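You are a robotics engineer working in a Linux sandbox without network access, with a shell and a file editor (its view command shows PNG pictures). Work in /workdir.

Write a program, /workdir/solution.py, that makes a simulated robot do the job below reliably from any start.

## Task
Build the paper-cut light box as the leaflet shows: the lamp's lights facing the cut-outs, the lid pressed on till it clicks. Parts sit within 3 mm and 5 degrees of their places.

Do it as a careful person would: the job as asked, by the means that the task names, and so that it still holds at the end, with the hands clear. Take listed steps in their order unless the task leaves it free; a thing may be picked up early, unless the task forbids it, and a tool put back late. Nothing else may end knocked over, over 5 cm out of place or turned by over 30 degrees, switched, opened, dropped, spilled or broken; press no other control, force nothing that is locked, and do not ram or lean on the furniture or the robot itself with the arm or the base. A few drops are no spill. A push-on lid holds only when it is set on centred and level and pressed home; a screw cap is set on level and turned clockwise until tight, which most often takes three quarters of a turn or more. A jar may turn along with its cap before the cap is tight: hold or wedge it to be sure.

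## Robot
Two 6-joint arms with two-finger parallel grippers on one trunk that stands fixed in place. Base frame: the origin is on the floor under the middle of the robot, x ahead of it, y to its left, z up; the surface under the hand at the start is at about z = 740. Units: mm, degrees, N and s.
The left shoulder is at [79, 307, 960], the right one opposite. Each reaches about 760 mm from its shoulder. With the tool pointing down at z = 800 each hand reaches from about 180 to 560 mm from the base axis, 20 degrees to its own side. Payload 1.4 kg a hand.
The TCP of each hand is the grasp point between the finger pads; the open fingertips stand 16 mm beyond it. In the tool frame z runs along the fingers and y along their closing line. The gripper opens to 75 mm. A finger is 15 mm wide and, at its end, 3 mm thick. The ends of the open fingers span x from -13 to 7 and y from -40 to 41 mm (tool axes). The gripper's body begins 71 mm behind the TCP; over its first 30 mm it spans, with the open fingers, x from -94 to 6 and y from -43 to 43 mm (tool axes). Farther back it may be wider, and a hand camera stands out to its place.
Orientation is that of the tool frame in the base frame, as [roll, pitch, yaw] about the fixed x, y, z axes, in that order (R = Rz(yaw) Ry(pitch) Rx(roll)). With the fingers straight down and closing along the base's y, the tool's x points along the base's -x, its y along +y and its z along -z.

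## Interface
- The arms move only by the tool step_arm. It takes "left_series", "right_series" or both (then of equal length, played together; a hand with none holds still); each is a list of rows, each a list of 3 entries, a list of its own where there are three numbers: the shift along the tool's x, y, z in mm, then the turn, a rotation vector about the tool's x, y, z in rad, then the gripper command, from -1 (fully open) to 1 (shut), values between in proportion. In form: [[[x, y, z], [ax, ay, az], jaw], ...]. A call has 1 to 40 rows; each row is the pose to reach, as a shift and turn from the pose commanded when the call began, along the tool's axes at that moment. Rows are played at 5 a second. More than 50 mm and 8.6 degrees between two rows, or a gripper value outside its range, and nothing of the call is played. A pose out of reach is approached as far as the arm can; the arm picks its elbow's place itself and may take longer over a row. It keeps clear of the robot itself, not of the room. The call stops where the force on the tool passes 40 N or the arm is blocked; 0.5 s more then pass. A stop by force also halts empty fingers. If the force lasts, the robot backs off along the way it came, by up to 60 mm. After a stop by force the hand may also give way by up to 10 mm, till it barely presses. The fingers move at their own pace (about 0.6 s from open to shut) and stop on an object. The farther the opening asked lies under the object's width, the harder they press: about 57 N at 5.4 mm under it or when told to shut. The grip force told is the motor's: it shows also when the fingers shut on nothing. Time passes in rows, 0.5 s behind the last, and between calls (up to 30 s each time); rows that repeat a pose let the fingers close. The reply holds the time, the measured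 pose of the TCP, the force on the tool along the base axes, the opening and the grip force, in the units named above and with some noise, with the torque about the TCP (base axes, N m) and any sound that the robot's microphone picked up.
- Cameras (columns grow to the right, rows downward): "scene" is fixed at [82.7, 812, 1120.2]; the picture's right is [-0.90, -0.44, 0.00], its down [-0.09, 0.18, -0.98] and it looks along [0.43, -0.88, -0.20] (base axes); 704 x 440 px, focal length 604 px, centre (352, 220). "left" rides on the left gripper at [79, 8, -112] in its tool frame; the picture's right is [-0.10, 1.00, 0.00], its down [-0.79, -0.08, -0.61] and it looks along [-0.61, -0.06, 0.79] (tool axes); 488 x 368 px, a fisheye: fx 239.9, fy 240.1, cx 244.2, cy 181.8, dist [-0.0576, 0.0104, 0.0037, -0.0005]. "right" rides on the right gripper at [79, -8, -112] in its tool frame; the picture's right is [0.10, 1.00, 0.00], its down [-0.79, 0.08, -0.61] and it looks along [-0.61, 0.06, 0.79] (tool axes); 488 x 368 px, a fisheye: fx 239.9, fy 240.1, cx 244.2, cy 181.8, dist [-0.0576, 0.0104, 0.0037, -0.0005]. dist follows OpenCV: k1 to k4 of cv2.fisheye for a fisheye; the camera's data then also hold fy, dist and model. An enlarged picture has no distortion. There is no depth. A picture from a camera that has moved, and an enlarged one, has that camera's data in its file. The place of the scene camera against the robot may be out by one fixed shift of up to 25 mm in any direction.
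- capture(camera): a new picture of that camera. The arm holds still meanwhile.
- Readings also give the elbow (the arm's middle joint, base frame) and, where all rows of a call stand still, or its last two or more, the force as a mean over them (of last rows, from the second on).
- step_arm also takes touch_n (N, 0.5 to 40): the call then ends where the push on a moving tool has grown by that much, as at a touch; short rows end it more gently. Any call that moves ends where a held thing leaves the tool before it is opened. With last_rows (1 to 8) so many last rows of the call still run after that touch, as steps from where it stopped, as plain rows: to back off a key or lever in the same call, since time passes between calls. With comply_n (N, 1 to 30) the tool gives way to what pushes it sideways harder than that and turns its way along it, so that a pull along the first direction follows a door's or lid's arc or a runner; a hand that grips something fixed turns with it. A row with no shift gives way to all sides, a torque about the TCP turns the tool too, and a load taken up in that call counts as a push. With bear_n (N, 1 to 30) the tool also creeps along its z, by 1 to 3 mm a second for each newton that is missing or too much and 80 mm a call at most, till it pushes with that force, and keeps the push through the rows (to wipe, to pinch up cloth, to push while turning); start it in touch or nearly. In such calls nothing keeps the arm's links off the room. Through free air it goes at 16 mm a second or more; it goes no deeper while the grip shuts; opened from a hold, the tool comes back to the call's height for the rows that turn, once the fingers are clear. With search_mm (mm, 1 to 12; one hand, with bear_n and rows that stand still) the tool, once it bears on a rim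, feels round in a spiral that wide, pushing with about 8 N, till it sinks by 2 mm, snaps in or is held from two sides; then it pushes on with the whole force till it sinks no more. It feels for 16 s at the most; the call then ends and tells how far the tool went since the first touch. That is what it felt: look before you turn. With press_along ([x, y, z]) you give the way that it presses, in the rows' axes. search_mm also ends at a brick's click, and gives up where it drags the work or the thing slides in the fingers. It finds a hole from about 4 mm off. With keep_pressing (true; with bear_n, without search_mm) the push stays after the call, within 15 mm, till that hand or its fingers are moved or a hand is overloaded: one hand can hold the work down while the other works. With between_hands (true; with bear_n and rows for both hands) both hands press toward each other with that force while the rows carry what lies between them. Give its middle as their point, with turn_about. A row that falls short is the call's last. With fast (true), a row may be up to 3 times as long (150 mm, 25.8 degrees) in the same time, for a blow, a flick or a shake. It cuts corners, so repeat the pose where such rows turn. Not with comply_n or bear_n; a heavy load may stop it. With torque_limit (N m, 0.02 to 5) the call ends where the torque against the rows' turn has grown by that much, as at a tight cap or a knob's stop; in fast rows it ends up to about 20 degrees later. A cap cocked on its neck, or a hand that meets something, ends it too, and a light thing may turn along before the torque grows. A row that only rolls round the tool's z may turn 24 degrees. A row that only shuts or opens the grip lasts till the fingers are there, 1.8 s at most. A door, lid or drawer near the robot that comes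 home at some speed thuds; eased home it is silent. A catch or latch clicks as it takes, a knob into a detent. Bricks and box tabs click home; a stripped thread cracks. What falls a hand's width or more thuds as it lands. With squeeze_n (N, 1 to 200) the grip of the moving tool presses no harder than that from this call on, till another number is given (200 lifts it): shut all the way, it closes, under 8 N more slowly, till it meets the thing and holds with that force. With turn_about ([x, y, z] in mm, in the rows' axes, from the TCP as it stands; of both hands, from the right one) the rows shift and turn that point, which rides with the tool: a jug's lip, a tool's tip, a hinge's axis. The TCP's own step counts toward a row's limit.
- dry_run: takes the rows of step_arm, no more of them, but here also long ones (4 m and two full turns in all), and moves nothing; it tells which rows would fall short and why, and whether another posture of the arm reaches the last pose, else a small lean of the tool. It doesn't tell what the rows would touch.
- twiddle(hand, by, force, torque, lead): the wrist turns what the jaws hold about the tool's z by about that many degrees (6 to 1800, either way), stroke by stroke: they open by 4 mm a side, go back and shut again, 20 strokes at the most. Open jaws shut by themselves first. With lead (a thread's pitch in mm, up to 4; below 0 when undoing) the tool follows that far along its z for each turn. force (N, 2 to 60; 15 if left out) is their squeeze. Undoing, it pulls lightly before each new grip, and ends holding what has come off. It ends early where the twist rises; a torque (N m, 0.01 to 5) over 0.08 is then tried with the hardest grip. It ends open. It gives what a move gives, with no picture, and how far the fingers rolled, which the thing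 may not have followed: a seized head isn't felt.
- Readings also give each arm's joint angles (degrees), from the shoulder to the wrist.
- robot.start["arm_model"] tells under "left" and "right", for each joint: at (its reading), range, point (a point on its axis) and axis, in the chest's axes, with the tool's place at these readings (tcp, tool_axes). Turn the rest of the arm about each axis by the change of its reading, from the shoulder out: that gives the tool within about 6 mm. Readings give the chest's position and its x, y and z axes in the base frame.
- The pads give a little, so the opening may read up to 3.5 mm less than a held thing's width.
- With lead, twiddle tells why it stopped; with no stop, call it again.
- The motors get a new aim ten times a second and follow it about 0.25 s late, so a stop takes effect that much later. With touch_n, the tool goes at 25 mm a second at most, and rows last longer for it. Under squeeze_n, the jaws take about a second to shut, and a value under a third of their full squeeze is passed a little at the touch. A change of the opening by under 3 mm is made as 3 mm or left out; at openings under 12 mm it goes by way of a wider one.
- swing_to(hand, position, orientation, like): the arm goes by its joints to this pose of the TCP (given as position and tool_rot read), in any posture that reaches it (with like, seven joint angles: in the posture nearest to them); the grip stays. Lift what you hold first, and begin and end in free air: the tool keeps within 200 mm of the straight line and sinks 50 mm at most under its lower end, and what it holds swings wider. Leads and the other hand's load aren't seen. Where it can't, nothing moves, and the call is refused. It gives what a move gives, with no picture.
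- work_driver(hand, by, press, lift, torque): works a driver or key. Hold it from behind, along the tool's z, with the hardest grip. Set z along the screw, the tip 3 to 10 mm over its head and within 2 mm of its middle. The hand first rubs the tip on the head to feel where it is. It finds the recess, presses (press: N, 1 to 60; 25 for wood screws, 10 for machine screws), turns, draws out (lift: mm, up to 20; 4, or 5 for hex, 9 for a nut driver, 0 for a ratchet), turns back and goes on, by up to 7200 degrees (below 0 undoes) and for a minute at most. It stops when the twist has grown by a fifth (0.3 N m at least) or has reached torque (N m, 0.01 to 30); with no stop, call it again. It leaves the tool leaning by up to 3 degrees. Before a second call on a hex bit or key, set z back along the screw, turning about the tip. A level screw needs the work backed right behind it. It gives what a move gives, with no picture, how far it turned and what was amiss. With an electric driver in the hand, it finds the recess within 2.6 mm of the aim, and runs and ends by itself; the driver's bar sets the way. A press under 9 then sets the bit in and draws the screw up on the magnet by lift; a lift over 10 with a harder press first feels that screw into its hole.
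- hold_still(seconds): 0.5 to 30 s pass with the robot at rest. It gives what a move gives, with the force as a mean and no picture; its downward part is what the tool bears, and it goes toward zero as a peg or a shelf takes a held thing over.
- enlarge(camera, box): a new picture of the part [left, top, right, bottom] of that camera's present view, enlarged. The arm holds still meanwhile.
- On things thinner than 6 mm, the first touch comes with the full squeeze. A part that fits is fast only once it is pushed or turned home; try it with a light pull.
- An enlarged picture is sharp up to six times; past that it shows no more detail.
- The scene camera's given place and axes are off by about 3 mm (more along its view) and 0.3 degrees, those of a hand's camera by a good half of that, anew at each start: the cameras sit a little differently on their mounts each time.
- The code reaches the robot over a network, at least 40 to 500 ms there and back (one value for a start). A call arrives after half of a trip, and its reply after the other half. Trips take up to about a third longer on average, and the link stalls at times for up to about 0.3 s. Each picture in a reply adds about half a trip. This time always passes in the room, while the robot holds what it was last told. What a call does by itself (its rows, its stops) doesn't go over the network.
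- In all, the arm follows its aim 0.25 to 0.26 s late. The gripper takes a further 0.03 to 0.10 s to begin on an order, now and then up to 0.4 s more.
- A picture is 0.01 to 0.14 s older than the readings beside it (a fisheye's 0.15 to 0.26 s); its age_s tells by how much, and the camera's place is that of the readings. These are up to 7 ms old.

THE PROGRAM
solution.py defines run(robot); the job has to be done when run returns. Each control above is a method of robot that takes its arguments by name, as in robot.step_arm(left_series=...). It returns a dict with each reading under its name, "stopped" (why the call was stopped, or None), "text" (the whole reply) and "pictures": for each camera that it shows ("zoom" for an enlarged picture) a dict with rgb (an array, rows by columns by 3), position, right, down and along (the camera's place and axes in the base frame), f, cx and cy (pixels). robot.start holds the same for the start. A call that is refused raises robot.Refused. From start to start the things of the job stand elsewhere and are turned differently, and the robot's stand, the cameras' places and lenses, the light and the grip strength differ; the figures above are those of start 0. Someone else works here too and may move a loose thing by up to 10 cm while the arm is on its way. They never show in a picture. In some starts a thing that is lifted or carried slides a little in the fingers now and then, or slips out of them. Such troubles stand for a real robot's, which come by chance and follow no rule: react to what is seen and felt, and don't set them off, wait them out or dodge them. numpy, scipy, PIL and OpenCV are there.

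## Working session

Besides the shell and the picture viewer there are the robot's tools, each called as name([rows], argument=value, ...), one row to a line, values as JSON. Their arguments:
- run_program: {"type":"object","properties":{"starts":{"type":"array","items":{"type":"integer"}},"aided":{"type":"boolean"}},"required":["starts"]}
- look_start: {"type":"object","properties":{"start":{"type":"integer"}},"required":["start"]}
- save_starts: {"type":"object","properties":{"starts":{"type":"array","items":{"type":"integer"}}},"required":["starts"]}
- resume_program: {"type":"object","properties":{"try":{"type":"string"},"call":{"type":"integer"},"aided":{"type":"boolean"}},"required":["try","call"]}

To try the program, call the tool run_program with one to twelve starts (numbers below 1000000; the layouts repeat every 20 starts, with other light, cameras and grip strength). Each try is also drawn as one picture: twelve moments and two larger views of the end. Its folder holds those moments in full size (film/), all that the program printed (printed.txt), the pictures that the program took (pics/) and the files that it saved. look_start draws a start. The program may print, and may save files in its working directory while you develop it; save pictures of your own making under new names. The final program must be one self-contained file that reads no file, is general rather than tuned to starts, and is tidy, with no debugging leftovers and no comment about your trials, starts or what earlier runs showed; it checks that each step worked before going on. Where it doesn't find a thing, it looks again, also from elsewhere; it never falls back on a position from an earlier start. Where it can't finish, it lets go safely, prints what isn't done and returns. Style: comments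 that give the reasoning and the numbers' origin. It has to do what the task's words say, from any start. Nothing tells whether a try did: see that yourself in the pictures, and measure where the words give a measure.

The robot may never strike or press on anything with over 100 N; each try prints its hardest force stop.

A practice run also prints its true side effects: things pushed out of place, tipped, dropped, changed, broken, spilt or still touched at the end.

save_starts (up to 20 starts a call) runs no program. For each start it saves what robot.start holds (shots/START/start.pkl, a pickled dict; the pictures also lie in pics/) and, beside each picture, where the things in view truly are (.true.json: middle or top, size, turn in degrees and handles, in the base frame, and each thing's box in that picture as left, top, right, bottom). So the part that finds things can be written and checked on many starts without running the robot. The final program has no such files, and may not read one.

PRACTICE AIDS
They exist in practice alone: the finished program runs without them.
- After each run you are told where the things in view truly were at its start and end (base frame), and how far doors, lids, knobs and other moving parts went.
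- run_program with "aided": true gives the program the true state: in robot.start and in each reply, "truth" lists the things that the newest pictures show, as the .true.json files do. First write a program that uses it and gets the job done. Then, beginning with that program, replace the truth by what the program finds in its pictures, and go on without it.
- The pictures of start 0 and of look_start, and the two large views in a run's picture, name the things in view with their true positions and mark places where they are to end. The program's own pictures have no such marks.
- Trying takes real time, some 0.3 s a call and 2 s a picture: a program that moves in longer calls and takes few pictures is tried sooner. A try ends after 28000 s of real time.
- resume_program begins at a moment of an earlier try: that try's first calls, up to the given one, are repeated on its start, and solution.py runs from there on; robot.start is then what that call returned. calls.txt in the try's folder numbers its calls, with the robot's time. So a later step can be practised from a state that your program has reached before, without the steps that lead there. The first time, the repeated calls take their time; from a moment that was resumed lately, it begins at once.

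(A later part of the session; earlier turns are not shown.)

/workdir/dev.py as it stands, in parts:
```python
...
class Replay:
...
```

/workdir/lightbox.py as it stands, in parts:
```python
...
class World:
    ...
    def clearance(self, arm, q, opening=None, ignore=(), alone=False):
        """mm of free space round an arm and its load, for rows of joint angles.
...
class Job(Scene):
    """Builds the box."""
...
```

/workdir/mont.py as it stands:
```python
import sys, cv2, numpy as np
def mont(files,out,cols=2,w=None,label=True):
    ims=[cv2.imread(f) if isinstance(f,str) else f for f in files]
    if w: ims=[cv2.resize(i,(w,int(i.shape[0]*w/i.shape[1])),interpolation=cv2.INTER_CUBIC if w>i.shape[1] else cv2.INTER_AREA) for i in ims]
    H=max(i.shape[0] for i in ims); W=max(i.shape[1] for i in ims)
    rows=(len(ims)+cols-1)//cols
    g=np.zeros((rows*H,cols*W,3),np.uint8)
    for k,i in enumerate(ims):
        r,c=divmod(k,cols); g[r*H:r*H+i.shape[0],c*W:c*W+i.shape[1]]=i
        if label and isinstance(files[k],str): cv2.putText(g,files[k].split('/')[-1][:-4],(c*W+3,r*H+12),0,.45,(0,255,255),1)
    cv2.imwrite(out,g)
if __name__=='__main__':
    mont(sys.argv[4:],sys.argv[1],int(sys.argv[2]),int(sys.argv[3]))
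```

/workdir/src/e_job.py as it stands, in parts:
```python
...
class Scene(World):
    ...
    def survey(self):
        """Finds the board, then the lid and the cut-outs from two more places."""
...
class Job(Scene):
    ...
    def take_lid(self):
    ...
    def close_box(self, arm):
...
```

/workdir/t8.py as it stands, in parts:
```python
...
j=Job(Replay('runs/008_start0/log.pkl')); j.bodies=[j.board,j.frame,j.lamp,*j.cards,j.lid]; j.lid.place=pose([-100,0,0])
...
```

```bash
cd /workdir && cat src/e_job.py; cat dev.py; cat solution.py
```

```text
# ------------------------------------------------------------------------------------ the job

# The leaflet's order, from the window backward, with each cut-out's tones against the grey mat:
# lightness, red over blue and green over the other two, as Shot reckons them.
CUT_OUTS = {'snowman': (.4, 0, 0), 'fir tree': (-.7, -.4, .9), 'village': (-.7, 1.3, -.9),
            'mountain': (-.3, -1.1, .5), 'night sky': (-.7, -1.3, -.1)}
CARD, LAMP = (2, 139, 100), (15, 138, 98)
SURE = .5                              # share of a body's edges that pictures have to confirm


class Scene(World):
    """Finds the kit and keeps track of it."""

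    def __init__(self, robot):
        super().__init__(robot)
        self.board = Body('board', board_shape(), pose())
        self.frame = Body('frame', frame_shape(), pose([*FRAME_MARK, 0]))
        self.cards = [Body('cut-out', panel_shape(*CARD), pose([x, y, 0])) for x, y in HOLDERS]
        self.lamp = Body('lamp', panel_shape(*LAMP), pose([*LAMP_HOLDER, 0]))
        self.lid = Body('lid', lid_shape(), pose())

    def find_board(self):
        """Looks from both sides, and from other places if that shows no board."""
        kit = [self.board, self.frame, self.lamp, *self.cards]
        for x, y, pitch in ((330, 190, 15), (380, 230, 28), (290, 260, 5)):
            self.bodies = []
            for arm in self.arms:
                R = turn(2, -15 * arm.side) @ turn(1, -pitch) @ np.diag([-1., 1, -1])
                self.go(arm, inv(self.board_pose) @ pose([x, y * arm.side, 1000 + 2 * pitch], R))
            shots, supports = [arm.shoot()[0] for arm in self.arms], []
            self.bodies = kit
            for shot in shots:
                fit = Fit(self, [shot], {shot.arm: [100, 100, 15, 4, 4, 8]})
                fit.sweep_table(shot)
                fit.aim_camera(shot, 3)
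                supports.append(fit.support(self.board))
            # Each camera puts the board somewhere in the base frame; the two have to agree.
            boards = [chain(arm.side, arm.q)[0] @ inv(arm.pose) for arm in self.arms]
            if min(supports) > SURE and norm(gap(*boards)[:3]) < 80:
                self.board_pose = pose([*boards[0][:2, 3], MAT_HEIGHT])
                self.calibrate(self.arms)
                return shots
        raise Trouble('the board with the kit is not to be seen')

    def look(self, arms, focus=None, slack=None):
        """Fits these hands' cameras, the frame and the bodies in slack to new pictures."""
        shots = [arm.shoot()[0] for arm in arms]
        hands = {arm: HAND_SLACK for arm in arms}
        for shot in shots:
            arm = shot.arm
            fit = Fit(self, [shot], {arm: HAND_SLACK})
            fit.refine()
            if abs(arm.q - arm.seen_at).max() > 10 or fit.support(self.board) < SURE:
                fit.restore(fit.expected)
                fit.aim_camera(shot, 7 if len(arm.stations) < 3 else 4)
        if focus is not None:
            shots += [zoom for shot in shots for zoom in shot.arm.enlarge(shot, focus)]
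        fit = Fit(self, shots, {**hands, self.frame: STANDING, **(slack or {})})
        fit.refine((4, 3, 2, 2))
        return fit

    def tones_of(self, shots, points):
        """The median tones at those of the points that the pictures show, or None."""
        found = []
        for shot in shots:
            pixels = shot.project(points)
            seen = shot.shows(pixels) & ~self.hidden(shot.arm.camera[:3, 3], points)
            found += list(shot.sample(pixels)[seen])
        return np.median(found, axis=0) if len(found) >= 5 else None

    def name_cards(self, shots):
        """Tells the cut-outs apart by their colours, and sorts them into the leaflet's order."""
        bare = grid(span(140, 20), span(340, 20), [.5])
        band = grid((-1.1, 1.1), span(60, 5), (89, 95))
        tones = []
        for card in self.cards:
            views = [(self.tones_of([shot], moved(card.pose, band)), self.tones_of([shot], bare))
                     for shot in shots]
            views = [a - b for a, b in views if a is not None and b is not None]
            if not views:
                raise Trouble('a cut-out is not to be seen')
            tones.append(np.mean(views, axis=0))
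        print('tones', np.array(tones))
        wanted = np.array(list(CUT_OUTS.values()))
        order = min(itertools.permutations(range(5)),
                    key=lambda order: norm(np.array(tones)[list(order)] - wanted))
        self.cards = [self.cards[k] for k in order]
        for card, name in zip(self.cards, CUT_OUTS):
            card.name = name

    def survey(self):
        """Finds the board, then the lid and the cut-outs from two more places."""
        self.find_board()
        front = grid((-130, -20), span(280, 40), (0, 90))
        for arm in self.arms:
            self.watch(arm, front[front[:, 1] * arm.side > -130],
                       lambda outward: outward[:, 2] - outward[:, 0], distances=(320, 420))
        fit = self.look(self.arms)
        self.calibrate(self.arms)
        self.name_cards(fit.shots)
        self.lid.place = pose([-80, 0, 0])
        self.bodies.append(self.lid)
        self.find_loose(self.lid, fit.shots)

    def search_mat(self, body, shots):
        """Searches these pictures for a thing that stands loose near where it was."""
        fit = Fit(self, shots, {body: [100, 100, .01, .01, .01, 90]})
        fit.seek(body, (120, 160, 0, 0, 0, 90), (5, 5, 1, 1, 1, 5))
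        print('search', body.name, gap(pose(), body.pose), fit.support(body), fit.seen[body])
        if fit.support(body) > SURE and fit.seen[body] > 30:
            return True
        fit.restore(fit.expected)
        return False

    def find_loose(self, body, shots=()):
        """Finds the lid or the frame, in the pictures given or else from new places."""
        if shots and self.search_mat(body, shots):
            return
        around = body.pose[:3, 3] + grid(span(100, 50), span(140, 70), [30])
        for arm in [arm for arm in self.arms if arm.load is None] * 2:
            self.watch(arm, around, distances=(280, 400))
            if self.search_mat(body, self.look([arm]).shots):
                return
        raise Trouble(f'the {body.name} is not to be seen')


# ----------------------------------------------------------------------------------- the grips

DOWN = np.diag([-1., 1, -1])           # the tool's axes with the fingers straight down
APPROACH, LIFT, HOVER = 40, 28, RIM + 13


def panel_grips(shape, frame):
    """Ways to pinch a panel by its faces at its solid top or side band.

    Gives the tool poses in the panel's frame, how high in the frame each has to let go, and a
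    cost. The fingers stay over the rim: between two cut-outs they would have no room to open.
    """
    half_thick, half_wide, high = shape.hull[1]
    side, lean, along, depth = grid((-1, 1), span(88, 4), span(60, 10), (3, 8, 13)).T
    R = turn(0, lean) @ turn(2, 90 * side) @ DOWN
    grips = pose(np.c_[0 * along, along, high - depth] - R @ [0, 0, 16], R)
    pad = grid(np.arange(-43, 7, 2), [0], np.arange(-19, 16, 2))
    pad = pad[pad[:, 0] > pad[:, 2] - 21]              # a finger's face is a triangle
    _, y, z = np.moveaxis(abs(moved(grips, pad)), -1, 0)
    area = 4 * ((y < half_wide) & (z < high) & ((z > high - 16) | (y > half_wide - 13))).sum(1)
    balls = gripper_balls(0, 2 * half_thick + 14)
    centres, body = moved(grips, balls[:, :3]), balls[:, 2] < -40
    clear = (block_distance(centres, pose(), shape.hull) - balls[:, 3])[:, body].min(1) > 6
    grips, centres, area = (a[clear & (area > 200)] for a in (grips, centres, area))
    heights = np.arange(FLOOR, 80, 2)
    room = np.array([(block_distance(centres + [0, 0, height], pose(), frame.hull)
                      - balls[:, 3]).min(1) for height in heights])
    release = heights[np.minimum((room < 4).sum(0), len(heights) - 1)]
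    # A camera that hangs below the fingers has to stay over the holders.
    release = np.maximum(release, HOLDER_HEIGHT + 12 - (centres[..., 2] - balls[:, 3]).min(1))
    return grips, release, release / 8 + 400 / area + abs(grips[:, 1, 3]) / 60


def strain(room):
    """A cost for little leeway in the joints; under 4 degrees is too little to correct in."""
    return np.where(room < 4, np.inf, np.maximum(12 - room, 0) ** 2 / 16)


class Job(Scene):
    """Builds the box."""

    def pose_cost(self, arm, tools, opening, ignore):
        """For each sequence of tool poses: the strain, or infinity if it is too tight there."""
        q = arm.joints_at(tools)
        cost = strain(leeway(q).min(0))
        for row in q:
            able = np.isfinite(cost)
            room = self.clearance(arm, row[able], opening, ignore, alone=True)
            cost[able] += np.where(room < 8, np.inf, np.maximum(25 - room, 0) / 8)
        return cost

    def seat_pose(self, part, height):
        x = LAMP_BAY if part is self.lamp else SLOTS[self.cards.index(part)]
        return raised(self.frame.pose @ pose([x, 0, 0]), height)

    def seating_cost(self, arm, part, grips, release):
        tools = np.array([self.seat_pose(part, height) @ grips
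                          for height in (HOVER + 0 * release, release)])
        return self.pose_cost(arm, tools, 20, (part, self.frame, *self.seated()))

    def seated(self):
        return [body for body in self.bodies if body.parent is self.frame]

    def plan_take(self, part):
        """The arm, the grip and the tool's pose with which to draw a panel from its holder.

        A holder at the edge of the reach is met with the tool leaning out of the panel's plane.
        A grip that can't reach the frame is kept to its arm's own end, to be handed over.
        """
        grips, release, cost = panel_grips(part.shape, self.frame.shape)
        seating = {arm: cost + self.seating_cost(arm, part, grips, release) for arm in self.arms}
        outward = np.sign(grips[:, 0, 1]) * -1
        choices = []
        for arm, lean in itertools.product(self.arms, (0, 4, 8, 12, 16, 20)):
            onward = min(seating[self.other(arm)].min() + 8, seating[arm].min() + 16)
            own_end = (grips[:, 1, 3] * arm.side > 35) & (grips[:, 1, 2] * arm.side < -.2)
            total = np.minimum(seating[arm], np.where(own_end, onward + cost / 4, np.inf))
            able = np.flatnonzero(np.isfinite(total))
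            tools = part.pose @ grips[able] @ pose(R=turn(0, lean * outward[able]))
            total = total[able] + .7 * lean + self.pose_cost(
                arm, np.array([backed(tools, APPROACH), tools, raised(tools, LIFT)]), 45, (part,))
            if np.isfinite(total).any():
                k = total.argmin()
                choices.append((total[k], arm, grips[able[k]], inv(part.pose) @ tools[k], lean,
                                np.isfinite(seating[arm][able[k]]), release[able[k]]))
        if not choices:
            raise Trouble(f'the {part.name} is out of reach')
        return min(choices, key=lambda choice: choice[0])[1:]

    def finger_goal(self, tool):
        """For closing on something: across the fingers it has to be right, along them less so."""
        return Goal(tool, np.array([[0, 0, 10], [-45, 0, -10], [0, 0, -45]]), tool, [2, 1.2, 2])

    def take(self, part):
        arm, grip, approach, lean, direct, release = self.plan_take(part)
        print(part.name, arm.name, 'grip', gap(pose(), grip), 'lean', lean, 'direct', direct, release)
        thickness = 2 * part.shape.hull[1, 0]
        arm.opening = thickness + 40
        self.go(arm, backed(part.pose @ approach, APPROACH))
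        in_holder = {part: [.3, 1, .1, .1, 1, .2]}
        for distance in (APPROACH, 20, 0):
            if distance < APPROACH:
                tool = backed(part.pose @ approach, distance)
                arm.glide(tool)
                arm.settle(self.finger_goal(tool), 3)
            fit = self.look([arm], moved(part.pose, part.shape.corners) if distance == 20 else None, in_holder)
            self.calibrate([arm])
            print('  at', distance, gap(backed(part.pose @ approach, distance), arm.pose), 'part', gap(pose(), part.pose), fit.support(part), fit.support(self.board))
        arm.settle(self.finger_goal(part.pose @ approach), 3)
        print('  width', arm.grip(0, 5), gap(part.pose @ approach, arm.pose))
        part.attach(arm)
        measured = gap(grip, inv(part.place))
        part.place = inv(grip @ twist([measured[0], measured[1], measured[2], 0, measured[4], 0]))
        r = arm.glide(raised(arm.pose, LIFT), step=4, free=False)
        print('  lifted', arm.width, r[arm.name + '_wrist_force'], arm.aim - arm.q)
        return arm, release

    def insert(self, arm, part, release):
        other = self.other(arm)
        low = part.shape.hull[1, 1] - 3
        marks = np.array([[0, -low, 0], [0, low, 0], [0, 0, 60]])

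        def goal(height, tolerance):
            return Goal(self.seat_pose(part, height) @ inv(part.place), moved(part.place, marks),
                        self.frame.pose, tolerance)

        self.go(arm, goal(HOVER, 1).tool)
        mouth = moved(self.seat_pose(part, RIM), grid((-8, 8), span(68, 34), [1]))
        targets = np.r_[mouth, moved(part.pose, part.shape.points[::12])]
        self.watch(other, targets, lambda way: -6 * (abs(way[:, 0]) - .65) ** 2 - 6 * (way[:, 2] - .55) ** 2)
        in_hand = {part: [1.5, 4, 4, 3, 1, 1]}

        def check():
            fit = self.look(self.arms, np.r_[mouth, moved(part.pose, marks)], in_hand)
            self.calibrate(self.arms)
            print('   part', gap(self.seat_pose(part, 0), part.pose), 'hand', gap(pose(), inv(part.place)), 'frame', gap(pose(), self.frame.pose)[[0, 1, 5]], np.array([fit.support(b) for b in (part, self.frame, self.board)]))

        check()
        for height in (RIM + 4, RIB_TOP - 12, 70, release):
            tolerance = [.8, 1.2, 2.5] if height > RIM else [1.2, 1.5, 3]
            print('  stage', height)
            arm.glide(goal(height, tolerance).tool, step=4, free=height > RIM)
            for _ in range(4 if height > RIM else 1):
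                arm.settle(goal(height, tolerance), 4 if height > RIM else 1)
                check()
                if goal(height, tolerance).miss(arm) < 1.2:
                    break
        arm.grip(2 * part.shape.hull[1, 0] + 13, 5)
        part.attach(self.frame)
        part.place = inv(self.frame.pose) @ self.seat_pose(part, FLOOR)
        in_hand = {part: [1, 1, 3, 1, .3, .3]}
        check()
        arm.glide(raised(arm.pose, 20))

    def lid_pose(self, height):
        """The lid over the frame, whichever way round is nearer to how it lies."""
        facing = self.frame.pose[:3, 0] @ self.lid.pose[:3, 0]
        return self.frame.pose @ pose([0, 0, height], turn(2, 0 if facing > 0 else 180))

    def plan_lid(self):
        """The arm and the grip on the knob: closing level, leaning only as the reach needs."""
        heading, lean = grid(np.arange(0, 360, 10), span(50, 5)).T
        R = turn(2, heading) @ turn(1, lean) @ DOWN
        grips = pose([0, 0, KNOB_MIDDLE] - R @ [-2.5, 0, 6], R)
        choices = []
        for arm in self.arms:
            tools = self.lid.pose @ grips
            cost = abs(lean) / 8 + self.pose_cost(
                arm, np.array([backed(tools, APPROACH), tools, raised(tools, LIFT)]), 55, (self.lid,))
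            tools = np.array([self.lid_pose(height) @ grips for height in (RIM + 15, RIM - 15)])
            cost += self.pose_cost(arm, tools, 40, (self.lid, self.frame, *self.seated()))
            choices.append((cost.min(), arm, grips[cost.argmin()]))
        cost, arm, grip = min(choices, key=lambda choice: choice[0])
        if np.isinf(cost):
            raise Trouble('the lid is out of reach')
        return arm, grip

    def take_lid(self):
        lid = self.lid
        arm, grip = self.plan_lid()
        print('lid', arm.name, gap(pose(), grip), lid.pose @ grip)
        arm.opening = 2 * KNOB_RADIUS + 30
        self.go(arm, backed(lid.pose @ grip, APPROACH))
        for distance in (APPROACH, 20, 0):
            if distance < APPROACH:
                tool = backed(lid.pose @ grip, distance)
                arm.glide(tool)
                arm.settle(self.finger_goal(tool), 3)
            fit = self.look([arm], None, {lid: STANDING})
            self.calibrate([arm])
            print('  at', distance, gap(backed(lid.pose @ grip, distance), arm.pose), 'part', gap(pose(), lid.pose), fit.support(lid), fit.support(self.board))
            if fit.support(lid) < .4:
                arm.glide(backed(arm.pose, 50))
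                self.find_loose(lid)
                return self.take_lid()
        arm.settle(self.finger_goal(lid.pose @ grip), 3)
        print('  width', arm.grip(0, 5), gap(lid.pose @ grip, arm.pose))
        lid.attach(arm)
        arm.glide(raised(arm.pose, LIFT), step=4, free=False)
        return arm

    def close_box(self, arm):
        lid, other = self.lid, self.other(arm)
        marks = grid((-42, 42), (-70, 70), [0])

        def goal(height, tolerance):
            return Goal(self.lid_pose(height) @ inv(lid.place), moved(lid.place, marks),
                        self.frame.pose, tolerance)

        self.go(arm, goal(RIM + 15, 1).tool)
        targets = moved(self.frame.pose, grid((-49, 0, 49), span(79, 39.5), (RIM - 5, RIM + 29)))
        self.watch(other, targets, lambda way: -10 * (way[:, 2] - .45) ** 2 - 3 * (abs(way[:, 0]) - .7) ** 2)

        def check():
            fit = self.look(self.arms, targets, {lid: [2, 2, 2, 3, 3, 3]})
            self.calibrate(self.arms)
            print('   lid', gap(self.lid_pose(0), lid.pose), 'hand', gap(pose(), inv(lid.place)), 'frame', gap(pose(), self.frame.pose)[[0, 1, 5]], np.array([fit.support(b) for b in (lid, self.frame, self.board)]))

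        check()
        for height in (RIM + 4,):
            tolerance = [.8, .8, 1.2]
            arm.glide(goal(height, tolerance).tool, step=4)
            for _ in range(4):
                arm.settle(goal(height, tolerance), 4)
                check()
                if goal(height, tolerance).miss(arm) < 1.2:
                    break
        arm.glide(goal(RIM - LID_LIP, 1).tool, step=3, free=False)
        check()
        q0, a0 = arm.q.copy(), arm.aim.copy()
        T = arm.tool_at(a0)
        for depth in (4, 8, 12, 16, 20, 25, 30):
            r = arm.send([arm.joints_at(raised(T, -depth))] * 4)
            print(depth, 'aim-q', arm.aim - arm.q, 'dq', arm.q - q0, r.get(arm.name + '_mean force'), r[arm.name + '_torque'])
            check()
        arm.send([a0] * 3)
        arm.grip(50, 4)
        lid.attach(None)
        check()
        arm.glide(backed(arm.pose, 40))

    def build(self):
        self.survey()
        for part in self.cards + [self.lamp]:
            arm, release = self.take(part)
            self.insert(arm, part, release)
        self.close_box(self.take_lid())
import sys,time,pickle,os; sys.path.insert(0,'/workdir')
import lightbox as lb
from lightbox import *
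from mont import mont
np.set_printoptions(precision=2,suppress=True,linewidth=200)
def overlay(fit,shot,s=1):
    im=cv2.resize(shot.rgb[...,::-1],None,fx=s,fy=s,interpolation=cv2.INTER_CUBIC)
    for v in fit.visible([shot]):
        f,n,off,st,sh=fit.match(v,2)
        for a,w,o in zip(shot.project(moved(v[1].pose,v[2])),st,off):
            cv2.circle(im,tuple(((a+.5)*s).astype(int)),1 if s>1 else 0,(0,255,0) if w>.3 and abs(o)<shot.zoom**.6 else (0,0,255),-1)
    return im
class Replay:
    class Refused(Exception): pass
    def __init__(s,path): s.log=pickle.load(open(path,'rb')); s.start=s.log[0][2]; s.i=0
    def __getattr__(s,n):
        def f(**k):
            s.i+=1
            if s.i>=len(s.log) or s.log[s.i][0]!=n: raise EOFError(f'replay ends at {s.i} {n}')
            return s.log[s.i][2]
        return f
class Rec:
    def __init__(s,r): s.r=r; s.start=r.start; s.log=[('start',{},r.start)]; s.Refused=r.Refused
    def __getattr__(s,n):
        def f(**k):
            o=getattr(s.r,n)(**k); s.log.append((n,k,o))
            if o.get('stopped'): print('   STOPPED',len(s.log)-1,o['stopped'])
            for l in o.get('text','').split('\n'):
                if any(w in l.lower() for w in('sound','click','thud','heard','short','note')): print('   TEXT',len(s.log)-1,l)
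            return o
        return f
def instrument(j,rec,folder='.'):
    look=j.look; n=[0]; os.makedirs(folder+'/fits',exist_ok=True)
    def lk(*a,**k):
        f=look(*a,**k); n[0]+=1
        ims=[overlay(f,s) for s in f.shots]
        cv2.imwrite(f'{folder}/fits/{n[0]:03d}.jpg',np.hstack([np.pad(i,((0,488-i.shape[0]),(0,488-i.shape[1]),(0,0))) for i in ims]),[cv2.IMWRITE_JPEG_QUALITY,92])
        print(f'   [look {n[0]} call {len(rec.log)-1 if not hasattr(type(rec),"i") else rec.i}]',end='')
        return f
    j.look=lk
import sys; sys.path.insert(0,'/workdir')
from dev import *
import traceback
def run(robot):
    r=Rec(robot); j=Job(r); t=time.time(); instrument(j,r)
    try: j.build()
    except Exception: print(traceback.format_exc())
    pickle.dump(r.log,open('log.pkl','wb')); print(time.time()-t)
```

```bash
cd /workdir && ls runs runs/012_start0 runs/012_start12 2>/dev/null | head -80; cat runs/012_start0/printed.txt | tail -30; cat runs/012_start12/printed.txt | tail -50; cat t8.py
```

```text
runs:
002_start1
003_start1
004_start12
005_start12
006_start12
007_start12
008_start0
008_start10
008_start14
008_start15
008_start3
008_start8
009_start12
010_start12
011_start12
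012_start0
012_start12

runs/012_start0:
calls.txt
film
film.png
fits
log.pkl
pics
printed.txt
solution.py

runs/012_start12:
calls.txt
film
film.png
fits
log.pkl
pics
printed.txt
solution.py
 [-0.85  1.18 -0.63]
 [-0.41 -0.7   0.27]
 [-0.84 -1.   -0.12]]
search lid [-86.   -43.84   0.     0.    -0.   -37.33] 0.7347258121356067 214.3396617600411
lid right [  0.23  -0.19  35.99 160.56 -58.44  28.31] [[  0.21  -0.98   0.08 -85.94]
 [ -0.92  -0.22  -0.33 -44.13]
 [  0.34  -0.    -0.94  35.99]
 [  0.     0.     0.     1.  ]]
   [look 2 call 11]  at 40 [ 4.62 -7.82  1.54 -0.35 -0.65  0.23] part [-86.8  -43.     0.     0.     0.   -37.23] 0.7356879709564218 0.8577881638311521
   [look 3 call 13]  at 20 [ 0.15  0.58 -0.22 -0.29  0.13 -0.03] part [-86.62 -42.51   0.     0.     0.   -37.17] 0.7008572692466549 0.9128775488073417
   [look 4 call 15]  at 0 [-1.69  1.33 -1.15 -0.02  0.13 -0.54] part [-86.61 -42.9    0.     0.     0.   -37.31] 0.735835833507012 0.8744799278712821
  width 22.7 [ 1.74  0.03  0.31  0.18  0.63 -0.29]
Traceback (most recent call last):
  File "solution.py", line 6, in run
    try: j.build()
         ~~~~~~~^^
  File "/workdir/lightbox.py", line 1303, in build
    self.close_box(self.take_lid())
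    ~~~~~~~~~~~~~~^^^^^^^^^^^^^^^^^
  File "/workdir/lightbox.py", line 1268, in close_box
    self.watch(other, targets, lambda way: -10 * (way[:, 2] - .45) ** 2 - 3 * (abs(way[:, 0]) - .7) ** 2)
    ~~~~~~~~~~^^^^^^^^^^^^^^^^^^^^^^^^^^^^^^^^^^^^^^^^^^^^^^^^^^^^^^^^^^^^^^^^^^^^^^^^^^^^^^^^^^^^^^^^^^^
  File "/workdir/lightbox.py", line 928, in watch
    self.travel(arm, self.viewpoint(arm, targets, merit, **options))
    ~~~~~~~~~~~^^^^^^^^^^^^^^^^^^^^^^^^^^^^^^^^^^^^^^^^^^^^^^^^^^^^^
  File "/workdir/lightbox.py", line 879, in travel
    raise Trouble(f'the {arm.name} arm finds no free way')
lightbox.Trouble: the left arm finds no free way

106.17274379730225
   [look 1 call 8]tones [[ 0.15  0.01 -0.02]
 [-0.69 -0.27  0.37]
 [-0.61  1.01 -0.5 ]
 [-0.31 -0.74  0.28]
 [-0.76 -1.02 -0.13]]
search lid [-74.42  53.45   0.    -0.    -0.    14.39] 0.766416870989814 227.53886054154623
lid right [  1.92  -1.61  35.5  169.14 -61.56   0.  ] [[  0.9   -0.43   0.   -72.17]
 [ -0.43  -0.9   -0.    52.37]
 [  0.     0.    -1.    35.5 ]
 [  0.     0.     0.     1.  ]]
   [look 2 call 12]  at 40 [ 5.44 -3.88 -1.43  0.87  0.29  0.21] part [-74.46  53.07   0.    -0.     0.    13.94] 0.8162250831786899 0.7951204353432766
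   [look 3 call 15]  at 20 [ 1.42  0.18  1.83 -0.06 -0.28 -0.03] part [-74.39  52.8    0.     0.     0.    13.95] 0.7907638881824609 0.8477243778734099
   [look 4 call 17]  at 0 [ 0.27 -0.01  0.05 -0.06 -0.34  0.34] part [-74.61  52.67   0.     0.     0.    13.96] 0.8042525931286401 0.8308746764272696
  width 22.8 [ 0.27 -0.46  0.14  0.03 -0.29  0.28]
   [look 5 call 26]   lid [ -1.67  -0.77 125.45  -0.34   0.66   0.06] hand [   2.79   -1.19   34.72 -168.73   62.02    0.99] frame [59.99  0.18  0.03] [0.77 0.82 0.82]
   [look 6 call 35]   lid [ -2.04  -0.87 116.14  -0.31   0.08   0.2 ] hand [   3.72   -1.22   35.   -168.76   62.08    1.65] frame [60.09  0.4   0.01] [0.79 0.84 0.84]
   [look 7 call 43]   lid [ -0.12   1.11 121.     0.7   -0.95   0.2 ] hand [   3.69   -1.15   34.98 -168.87   62.01    1.62] frame [60.15  0.57 -0.04] [0.75 0.81 0.85]
   [look 8 call 51]   lid [ -1.4   -1.61 118.75   0.4   -0.58   0.03] hand [   3.7    -1.17   34.92 -168.82   62.06    1.74] frame [60.12  0.38  0.03] [0.77 0.83 0.86]
   [look 9 call 59]   lid [  0.37   0.51 120.44   1.14  -1.38   0.07] hand [   3.66   -1.24   34.97 -168.78   61.95    1.67] frame [60.14  0.45  0.01] [0.72 0.83 0.85]
   [look 10 call 64]   lid [  0.22   0.31 112.25   0.12   0.04   0.01] hand [   3.69   -1.11   35.06 -168.8    61.84    1.77] frame [60.17  0.64  0.  ] [0.79 0.83 0.84]
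4 aim-q [-0.25  1.46 -0.8  -0.44 -0.2  -0.46] dq [-0.01  0.06 -0.07 -0.02 -0.    0.05] [-6.68, -4.91, -0.35] [-0.01, -0.1, 0.01]
   [look 11 call 69]   lid [  0.29   0.23 112.21   0.08  -0.01  -0.02] hand [   3.72   -1.12   35.06 -168.76   61.83    1.8 ] frame [60.12  0.61  0.01] [0.8  0.82 0.84]
8 aim-q [-0.24  1.63 -0.22 -1.19 -0.21 -0.42] dq [-0.04  0.1  -0.07 -0.05 -0.02  0.03] [-3.93, -2.57, 2.21] [-0.06, -0.09, 0.0]
   [look 12 call 74]   lid [  0.32   0.25 112.1    0.06  -0.04  -0.02] hand [   3.75   -1.12   35.08 -168.74   61.82    1.83] frame [60.15  0.56  0.  ] [0.79 0.82 0.85]
12 aim-q [-0.27  1.77  0.42 -1.92 -0.24 -0.44] dq [-0.03  0.11 -0.03 -0.14 -0.01  0.04] [-1.25, -0.17, 4.57] [-0.08, -0.04, 0.0]
   [look 13 call 79]   lid [  0.36   0.2  111.88  -0.04  -0.14  -0.01] hand [   3.73   -1.12   35.07 -168.65   61.8     2.01] frame [60.22  0.53 -0.01] [0.79 0.85 0.84]
16 aim-q [-0.28  1.94  0.95 -2.59 -0.23 -0.46] dq [ 0.    0.11  0.07 -0.28 -0.01  0.06] [2.57, 4.01, 8.32] [-0.08, 0.0, 0.04]
   [look 14 call 84]   lid [  0.38   0.15 111.51  -0.32  -0.42   0.02] hand [   3.75   -1.19   34.97 -168.49   61.73    2.57] frame [60.27  0.59 -0.02] [0.76 0.85 0.85]
20 aim-q [-0.26  2.06  1.56 -3.37 -0.24 -0.39] dq [ 0.    0.13  0.13 -0.34 -0.01  0.01] [2.69, 4.16, 10.2] [-0.03, -0.01, 0.02]
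   [look 15 call 89]   lid [  0.34   0.16 111.45  -0.31  -0.45   0.03] hand [   3.7    -1.17   34.97 -168.53   61.69    2.61] frame [60.31  0.66 -0.04] [0.76 0.86 0.84]
25 aim-q [-0.31  2.73  1.52 -3.64 -0.31 -0.43] dq [ 0.03 -0.33  1.04 -1.13  0.07  0.02] [3.4, 5.05, 12.53] [-0.16, 0.34, 0.01]
   [look 16 call 94]   lid [  0.34   0.14 111.28  -0.13  -0.75   0.03] hand [   3.74   -1.14   35.06 -168.52   61.68    2.58] frame [60.28  0.69 -0.04] [0.77 0.85 0.84]
   TEXT 95 heard: snap
30 aim-q [-0.35  2.99  2.03 -4.39 -0.3  -0.47] dq [ 0.07 -0.35  1.35 -1.41  0.06  0.04] [2.63, 4.55, 13.89] [-0.19, 0.46, 0.01]
   [look 17 call 99]   lid [ -0.2    0.01 110.52  -0.28  -0.63   0.03] hand [   3.72   -1.17   34.95 -168.35   61.55    2.44] frame [60.39  0.68 -0.04] [0.78 0.85 0.84]
   [look 18 call 105]   lid [  0.2   -0.   110.23  -0.26  -0.52   0.  ] hand [ -61.55   -0.17 -109.69    0.26    0.51    0.03] frame [60.36  0.64 -0.03] [0.77 0.8  0.85]
190.56578063964844
from dev import *
lay=sorted({(470,-75),(420,-25),(420,75),(520,75),(470,75),(370,-25),(520,25),(370,75),(420,25),(370,25),(320,-25),(420,125),(520,-75),(470,25),(370,-75)})
j=Job(Replay('runs/008_start0/log.pkl')); j.bodies=[j.board,j.frame,j.lamp,*j.cards,j.lid]; j.lid.place=pose([-100,0,0])
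print([len(panel_grips(p.shape,j.frame.shape)[0]) for p in (j.cards[0],j.lamp)])
for b in lay:
    j.board_pose=pose([*b,748]); t=time.time(); print(b)
    for p,n in zip(j.cards+[j.lamp],list(CUT_OUTS)+['lamp']):
        try: arm,G,T,lean,direct,rel=j.plan_take(p)
        except Trouble as e: print('  ',n,e); continue
        print(f'   {n:10s} {arm.name:5s} th {np.degrees(np.arctan2(G[1,2],-G[2,2])):4.0f} cam {"top" if G[2,0]>0 else "low"} tcp {G[1:3,3].round()} lean {lean} {"" if direct else "HAND"} drop {rel-6}', 'dz',(p.pose@T)[0,2].round(2), arm.joints_at(p.pose@T).round(), arm.joints_at(j.seat_pose(p,HOVER)@G).round())
    print('   t',time.time()-t)
```

View /workdir/start0/pics/000_scene.png

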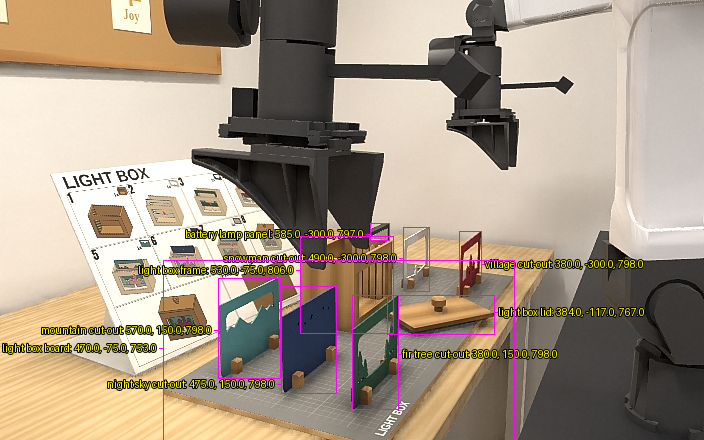

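```bash
cd /workdir && cat > t12.py <<'E'
from dev import *
rp=Replay('runs/012_start0/log.pkl'); j=Job(rp)
j.survey()
arm=j.take_lid()
oroute=j.route
def route(a,goal):
    r=oroute(a,goal)
    print(a.name,'q',a.q,'goal',goal,'room',j.clearance(a,np.array([a.q,goal])),'alone',j.clearance(a,np.array([a.q,goal]),alone=True),None if r is None else len(r))
    return r
j.route=route
try: j.close_box(arm)
except Exception as e: print(repr(e))
print(rp.i,len(rp.log))
for n,k,o in rp.log[-4:]: print(n,o.get('stopped'))
E
python3 t12.py 2>&1 | tail -12; python3 t8.py
```

```text
  at 0 [-1.69  1.33 -1.15 -0.02  0.13 -0.54] part [-86.61 -42.9    0.     0.     0.   -37.31] 0.735835833507012 0.8744799278712821
  width 22.7 [ 1.74  0.03  0.31  0.18  0.63 -0.29]
right q [ 44.01  44.81  91.17  53.39 109.59 -55.4 ] goal [  37.22   51.45   52.1    69.12  111.85 -102.78] room [15.13 15.  ] alone [15.13 15.  ] 3
left q [-10.12 -15.7   84.69  58.8   90.34   0.3 ] goal [ 64.23  45.89  93.33  15.66 130.55 -69.21] room [96.68 55.66] alone [96.68 55.66] None
left q [-10.12 -15.7   84.69  58.8   90.34   0.3 ] goal [ 64.23  45.89  93.33  15.66 130.55 -69.21] room [96.68 55.66] alone [96.68 55.66] None
left q [-10.12 -15.7   84.69  58.8   90.34   0.3 ] goal [ 64.23  45.89  93.33  15.66 130.55 -69.21] room [96.68 55.66] alone [96.68 55.66] None
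Trouble('the left arm finds no free way')
22 23
step_arm None
step_arm None
step_arm None
step_arm None
[1368, 1384]
(320, -25)
   snowman    right th   40 cam low tcp [-0. 99.] lean 0  drop 30.0 dz 0.0 [ -5.  12. 125.  46.  50. -96.] [ 35.  10.  99.  45.  58. -47.]
   fir tree   right th   40 cam low tcp [-0. 99.] lean 0  drop 30.0 dz 0.0 [ 68.  39.  90.  14.  76. -17.] [ 34.  12.  96.  47.  58. -49.]
   village    left  th  -40 cam low tcp [ 0. 99.] lean 0  drop 30.0 dz 0.0 [ 70.  49.  72.  21.  78. -15.] [ 39.  21.  85.  46.  60. -43.]
   mountain   left  th  -60 cam low tcp [-6. 95.] lean 0  drop 32.0 dz 0.0 [ -3.  32. 107.  45.  30. -95.] [ 33.  16. 103.  18.  43. -38.]
   night sky  left  th  -48 cam low tcp [ 2. 98.] lean 0  drop 30.0 dz 0.0 [  1.  10. 132.  37.  42. -89.] [ 34.  22.  88.  39.  52. -45.]
   lamp       right th   40 cam top tcp [-50. 102.] lean 0  drop 26.0 dz 0.0 [-21.  44.  90.  62.  53.  64.] [ 13.  19.  99.  52.  51. 107.]
   t 7.2987518310546875
(370, -75)
   snowman    right th   40 cam top tcp [-10. 104.] lean 0  drop 24.0 dz 0.0 [-25.  38. 101.  60.  54.  59.] [ 12.  14. 104.  52.  51. 106.]
   fir tree   left  th  -72 cam low tcp [-15.  97.] lean 0  drop 28.0 dz 0.0 [  5.   9. 151.   4.  19. -73.] [ 35.  24. 102.  -7.  39. -24.]
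   village    right th   40 cam top tcp [-10. 104.] lean 0  drop 24.0 dz 0.0 [-34.  24. 127.  55.  58.  48.] [ 12.  20.  96.  54.  51. 105.]
   mountain   left  th  -72 cam low tcp [-5. 97.] lean 0  drop 28.0 dz 0.0 [  1.  42.  96.  37.  18. -85.] [ 32.  28.  97.  -3.  36. -26.]
   night sky  left  th  -48 cam low tcp [ 2. 98.] lean 0  drop 30.0 dz 0.0 [ 10.  18. 122.  30.  43. -76.] [ 36.  39.  62.  47.  53. -43.]
   lamp       right th   36 cam top tcp [  1. 103.] lean 0  drop 26.0 dz 0.0 [-17.  51.  74.  67.  56.  69.] [ 13.  30.  80.  61.  55. 106.]
   t 8.250751256942749
(370, -25)
   snowman    right th   44 cam low tcp [-1. 99.] lean 0  drop 30.0 dz 0.0 [ -6.  23. 112.  50.  46. -98.] [ 30.  18.  90.  47.  53. -52.]
   fir tree   left  th  -48 cam low tcp [ 2. 98.] lean 0  drop 30.0 dz 0.0 [  1.   1. 142.  36.  42. -88.] [ 33.  24.  84.  40.  52. -45.]
   village    left  th  -48 cam low tcp [ 2. 98.] lean 0  drop 30.0 dz 0.0 [ 64.  48.  77.  10.  71. -18.] [ 32.  27.  80.  42.  51. -47.]
   mountain   left  th  -60 cam low tcp [ 4. 95.] lean 0  drop 32.0 dz 0.0 [ -4.  42.  90.  54.  30. -97.] [ 28.  25.  91.  26.  40. -43.]
   night sky  left  th  -48 cam low tcp [ 2. 98.] lean 0  drop 30.0 dz 0.0 [  1.  19. 120.  40.  42. -89.] [ 31.  32.  72.  47.  50. -49.]
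   lamp       right th   40 cam top tcp [-40. 102.] lean 0  drop 26.0 dz 0.0 [-17.  53.  74.  67.  52.  68.] [ 13.  30.  83.  57.  51. 107.]
   t 7.193408489227295
(370, 25)
   snowman    right th   48 cam low tcp [-2. 98.] lean 0  drop 30.0 dz 0.0 [  1.  22. 115.  42.  42. -89.] [ 34.  21.  88.  39.  52. -44.]
   fir tree   right th   48 cam low tcp [-2. 98.] lean 0  drop 30.0 dz 0.0 [ 64.  48.  77.  10.  71. -18.] [ 33.  24.  84.  40.  52. -45.]
   village    left  th  -48 cam low tcp [ 2. 98.] lean 0  drop 30.0 dz 0.0 [ 61.  39.  93.   3.  69. -20.] [ 26.  22.  86.  45.  48. -53.]
   mountain   left  th  -40 cam top tcp [ 40. 104.] lean 0  drop 24.0 dz 0.0 [-18.  50.  80.  65.  52.  67.] [ 14.  23.  92.  53.  51. 108.]
   night sky  left  th  -44 cam low tcp [ 1. 99.] lean 0  drop 30.0 dz 0.0 [ -6.  21. 116.  49.  46. -99.] [ 26.  29.  73.  54.  51. -56.]
   lamp       right th   60 cam low tcp [-4. 93.] lean 0  drop 34.0 dz 0.0 [ -3.  45.  85.  56.  30. -97.] [ 26.  31.  81.  30.  39. -45.]
   t 7.3774027824401855
(370, 75)
   snowman    right th   72 cam low tcp [ 5. 97.] lean 0  drop 28.0 dz 0.0 [  2.  29. 121.  25.  18. -84.] [ 35.  21. 107.  -8.  39. -24.]
   fir tree   left  th  -40 cam top tcp [ 10. 104.] lean 0  drop 24.0 dz 0.0 [-34.  24. 127.  55.  58.  48.] [ 12.  17. 100.  53.  51. 106.]
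   village    right th   72 cam low tcp [15. 97.] lean 0  drop 28.0 dz 0.0 [  5.   9. 151.   4.  19. -73.] [ 34.  26.  99.  -5.  38. -24.]
   mountain   left  th  -36 cam top tcp [ -1. 105.] lean 0  drop 24.0 dz 0.0 [-18.  48.  80.  65.  56.  68.] [ 14.  23.  90.  57.  55. 107.]
   night sky  left  th  -40 cam top tcp [ 10. 104.] lean 0  drop 24.0 dz 0.0 [-26.  36. 105.  59.  55.  58.] [ 11.  26.  88.  57.  51. 104.]
   lamp       right th   72 cam low tcp [ 5. 95.] lean 0  drop 30.0 dz 0.0 [  1.  45.  91.  39.  18. -86.] [ 30.  33.  88.   2.  35. -28.]
   t 6.895878791809082
(420, -25)
   snowman    right th   40 cam top tcp [-40. 104.] lean 0  drop 24.0 dz 0.0 [-19.  44.  90.  61.  53.  66.] [ 14.  26.  89.  55.  51. 108.]
   fir tree   left  th  -48 cam low tcp [ 2. 98.] lean 0  drop 30.0 dz 0.0 [  1.  11. 131.  37.  42. -89.] [ 30.  35.  67.  49.  50. -49.]
   village    right th   40 cam top tcp [-30. 104.] lean 0  drop 24.0 dz 0.0 [-24.  27. 121.  51.  54.  60.] [ 14.  32.  79.  57.  51. 108.]
   mountain   left  th  -64 cam low tcp [-6. 94.] lean 0  drop 32.0 dz 0.0 [ -3.  54.  71.  62.  26. -97.] [ 25.  35.  77.  26.  36. -43.]
   night sky  left  th  -52 cam low tcp [-7. 97.] lean 0  drop 32.0 dz 0.0 [  1.  30. 106.  44.  38. -89.] [ 28.  44.  54.  51.  46. -50.]
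   lamp       right th   28 cam top tcp [-18.  99.] lean 0  drop 30.0 dz 0.0 [-10.  58.  59.  69.  62.  79.] [ 17.  47.  49.  75.  63. 109.]
   t 7.559304714202881
(420, 25)
   snowman    right th   60 cam low tcp [ 6. 95.] lean 0  drop 32.0 dz 0.0 [ -2.  36. 101.  48.  30. -95.] [ 29.  28.  86.  27.  40. -43.]
   fir tree   left  th  -40 cam top tcp [ 30. 104.] lean 0  drop 24.0 dz 0.0 [-24.  27. 121.  51.  54.  60.] [ 15.  29.  84.  55.  52. 109.]
   village    left  th  -48 cam low tcp [ 2. 98.] lean 0  drop 30.0 dz 0.0 [ 56.  45.  83.   9.  66. -24.] [ 24.  34.  69.  54.  47. -57.]
   mountain   left  th  -44 cam low tcp [ 1. 99.] lean 0  drop 30.0 dz 0.0 [ -4.  50.  68.  67.  46. -96.] [ 24.  39.  58.  62.  51. -58.]
   night sky  left  th  -40 cam top tcp [ 20. 104.] lean 0  drop 24.0 dz 0.0 [-17.  40.  98.  56.  52.  68.] [ 15.  39.  68.  61.  52. 109.]
   lamp       right th   60 cam low tcp [ 6. 93.] lean 0  drop 34.0 dz 0.0 [ -2.  56.  65.  63.  30. -94.] [ 25.  44.  59.  41.  38. -47.]
   t 6.302263021469116
(420, 75)
   snowman    right th   72 cam low tcp [ 5. 97.] lean 0  drop 28.0 dz 0.0 [  2.  37. 106.  32.  18. -85.] [ 31.  30.  93.  -1.  36. -27.]
   fir tree   left  th  -40 cam top tcp [ 10. 104.] lean 0  drop 24.0 dz 0.0 [-29.  30. 116.  56.  56.  54.] [ 11.  28.  85.  59.  51. 104.]
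   village    right th   72 cam low tcp [15. 97.] lean 0  drop 28.0 dz 0.0 [  4.  18. 139.  11.  18. -76.] [ 31.  35.  84.   3.  35. -27.]
   mountain   left  th  -24 cam top tcp [ -3. 102.] lean 0  drop 28.0 dz 0.0 [-13.  54.  63.  69.  67.  76.] [ 16.  37.  63.  73.  67. 107.]
   night sky  left  th  -40 cam top tcp [ 10. 104.] lean 0  drop 24.0 dz 0.0 [-22.  43.  91.  63.  54.  62.] [ 10.  38.  70.  65.  51. 102.]
   lamp       right th   72 cam low tcp [ 5. 95.] lean 0  drop 30.0 dz 0.0 [  1.  56.  71.  49.  18. -86.] [ 27.  44.  70.  11.  32. -31.]
   t 6.026109933853149
(420, 125)
   snowman    right th   72 cam low tcp [ 5. 97.] lean 0  drop 28.0 dz 0.0 [  9.  34. 113.   7.  20. -63.] [ 37.  35.  85.  -2.  40. -23.]
   fir tree   left  th  -40 cam top tcp [ 10. 104.] lean 0  drop 24.0 dz 0.0 [-37.  35. 107.  64.  59.  46.] [ 3. 28. 84. 65. 50. 95.]
   village    right th   72 cam low tcp [15. 97.] lean 0  drop 28.0 dz 0.0 [ 15.  18. 144. -20.  23. -50.] [ 36.  42.  75.   3.  39. -23.]
   mountain   left  th  -20 cam top tcp [-45. 102.] lean 0  drop 28.0 dz 0.0 [-13.  53.  63.  69.  71.  77.] [ 16.  38.  60.  76.  71. 107.]
   night sky  left  th  -36 cam top tcp [ -1. 105.] lean 0  drop 24.0 dz 0.0 [-27.  45.  86.  67.  58.  58.] [ 6. 38. 67. 71. 54. 97.]
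   lamp       right th   72 cam low tcp [ 5. 95.] lean 0  drop 30.0 dz 0.0 [  7.  52.  79.  28.  19. -68.] [ 32.  50.  60.  12.  36. -26.]
   t 5.72205662727356
(470, -75)
   snowman    right th   36 cam top tcp [  1. 105.] lean 0  drop 24.0 dz 0.0 [-17.  52.  72.  68.  56.  69.] [ 12.  38.  67.  67.  55. 105.]
   fir tree   left  th  -72 cam low tcp [-15.  97.] lean 0  drop 28.0 dz 0.0 [  4.  26. 125.  18.  18. -78.] [ 29.  43.  70.  10.  33. -29.]
   village    right th   40 cam top tcp [-10. 104.] lean 0  drop 24.0 dz 0.0 [-25.  36. 104.  59.  54.  58.] [  9.  44.  58.  70.  51. 102.]
   mountain   left  th  -72 cam low tcp [-35.  97.] lean 0  drop 28.0 dz 0.0 [  5.  62.  59.  46.  19. -76.] [ 29.  53.  54.  17.  34. -29.]
   night sky  left  th  -72 cam low tcp [-35.  97.] lean 0  drop 28.0 dz 0.0 [  6.  41.  99.  23.  19. -73.] [ 29.  57.  46.  21.  33. -30.]
   lamp       right th   68 cam low tcp [35. 91.] lean 12  drop 34.0 dz 0.21 [-11.  62.  58.  56.  22. -91.] [ 14.  52.  48.  49.  26. -57.]
   t 5.340714931488037
(470, 25)
   snowman    right th   60 cam low tcp [-4. 95.] lean 0  drop 32.0 dz 0.0 [ -3.  46.  83.  57.  30. -97.] [ 25.  38.  69.  37.  38. -48.]
   fir tree   left  th  -40 cam top tcp [ 20. 104.] lean 0  drop 24.0 dz 0.0 [-19.  33. 110.  52.  53.  66.] [ 14.  42.  63.  63.  51. 108.]
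   village    left  th  -56 cam low tcp [ 3. 96.] lean 0  drop 32.0 dz 0.0 [ 50.  49.  82.   1.  58. -25.] [ 19.  44.  55.  55.  38. -58.]
   mountain   left  th  -64 cam low tcp [-46.  94.] lean 4  drop 32.0 dz 0.07 [ -4.  62.  55.  62.  26. -91.] [ 22.  47.  56.  39.  33. -47.]
   night sky  left  th  -48 cam top tcp [ 22. 103.] lean 0  drop 34.0 dz 0.0 [-17.  54.  78.  66.  45.  66.] [ 12.  52.  49.  66.  43. 107.]
   lamp       right th   72 cam low tcp [ 5. 95.] lean 8  drop 30.0 dz 0.14 [ -4.  60.  63.  45.  18. -80.] [ 20.  53.  52.  29.  27. -40.]
   t 6.001587629318237
(470, 75)
   snowman    right th   72 cam low tcp [ 5. 97.] lean 0  drop 28.0 dz 0.0 [  1.  46.  89.  41.  18. -86.] [ 28.  39.  77.   8.  33. -30.]
   fir tree   left  th  -40 cam top tcp [ 10. 104.] lean 0  drop 24.0 dz 0.0 [-25.  36. 104.  59.  54.  58.] [  9.  41.  65.  67.  51. 102.]
   village    right th   72 cam low tcp [15. 97.] lean 0  drop 28.0 dz 0.0 [  4.  26. 125.  18.  18. -78.] [ 28.  46.  65.  13.  33. -30.]
   mountain   left  th  -60 cam low tcp [-46.  95.] lean 8  drop 32.0 dz 0.14 [ -9.  59.  58.  62.  30. -94.] [ 17.  46.  54.  53.  34. -58.]
   night sky  left  th  -40 cam top tcp [10. 99.] lean 0  drop 30.0 dz 0.0 [-20.  53.  74.  69.  53.  65.] [  9.  54.  42.  77.  51. 101.]
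   lamp       right th   76 cam low tcp [ 4. 94.] lean 4  drop 30.0 dz 0.07 [  0.  62.  62.  38.  15. -73.] [ 24.  56.  52.  13.  28. -28.]
   t 5.5271828174591064
(520, -75)
   snowman    right th   44 cam top tcp [-11. 104.] lean 8  drop 30.0 dz 0.14 [-19.  61.  60.  67.  46.  71.] [  8.  52.  47.  74.  47. 101.]
   fir tree   left  th  -72 cam low tcp [-5. 97.] lean 0  drop 28.0 dz 0.0 [  2.  35. 109.  31.  18. -85.] [ 25.  56.  46.  25.  31. -33.]
   village    right th   56 cam top tcp [-13.  96.] lean 4  drop 56.0 dz 0.07 [-26.  54.  87.  68.  39.  52.] [  6.  61.  39.  72.  34. 100.]
   mountain   left  th  -80 cam low tcp [  6. 100.] lean 8  drop 24.0 dz 0.14 [ -1.  65.  60.  20.  12. -56.] [ 22.  59.  48.   8.  24. -23.]
   night sky  left  th  -40 cam top tcp [ 40. 104.] lean 0 HAND drop 24.0 dz 0.0 [-4. 54. 70. 59. 50. 85.] [ 20.  70.  14.  80.  53. 115.]
   lamp       right th   12 cam low tcp [-43. 101.] lean 20 HAND drop 30.0 dz 0.34 [ -4.  58.  51.  52.  77. -89.] [ 19.  65.  14.  97.  79. -71.]
   t 4.028642416000366
(520, 25)
   snowman    right th   68 cam low tcp [35. 93.] lean 0  drop 32.0 dz 0.0 [ -0.  58.  65.  58.  22. -91.] [ 25.  52.  51.  31.  33. -39.]
   fir tree   left  th  -52 cam top tcp [ 13. 107.] lean 0  drop 38.0 dz 0.0 [-18.  47.  93.  62.  41.  62.] [ 12.  56.  45.  65.  40. 109.]
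   village    right th   72 cam low tcp [25. 92.] lean 4  drop 34.0 dz 0.07 [ -3.  34. 112.  30.  18. -88.] [ 22.  58.  44.  29.  28. -38.]
   mountain   left  th  -76 cam low tcp [-4. 96.] lean 16  drop 28.0 dz 0.28 [-10.  63.  62.  30.  15. -68.] [ 14.  55.  49.  32.  20. -45.]
   night sky the cut-out is out of reach
   lamp       right th   72 cam low tcp [-35.  95.] lean 16 HAND drop 30.0 dz 0.28 [ -8.  65.  55.  34.  19. -67.] [ 15.  72.  14.  56.  23. -50.]
   t 3.488766670227051
(520, 75)
   snowman    right th   72 cam low tcp [ 5. 97.] lean 0  drop 28.0 dz 0.0 [  1.  57.  69.  51.  18. -86.] [ 26.  52.  55.  20.  31. -33.]
   fir tree   left  th  -48 cam top tcp [12. 98.] lean 0  drop 42.0 dz 0.0 [-24.  50.  86.  68.  47.  56.] [  7.  57.  42.  74.  42. 100.]
   village    right th   76 cam low tcp [ 4. 96.] lean 0  drop 28.0 dz 0.0 [  1.  37. 109.  32.  14. -88.] [ 24.  58.  47.  17.  28. -28.]
   mountain   left  th  -76 cam low tcp [-4. 96.] lean 20  drop 28.0 dz 0.34 [-15.  63.  60.  35.  14. -72.] [  9.  56.  44.  49.  16. -58.]
   night sky  left  th  -12 cam low tcp [ 43. 103.] lean 0 HAND drop 28.0 dz 0.0 [ -4.  49.  64.  68.  78. -94.] [ 19.  64.  14.  98.  79. -70.]
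   lamp       right th   72 cam low tcp [-35.  95.] lean 12 HAND drop 30.0 dz 0.21 [ -3.  67.  52.  33.  20. -64.] [ 19.  73.  14.  48.  26. -41.]
   t 3.9438059329986572
```

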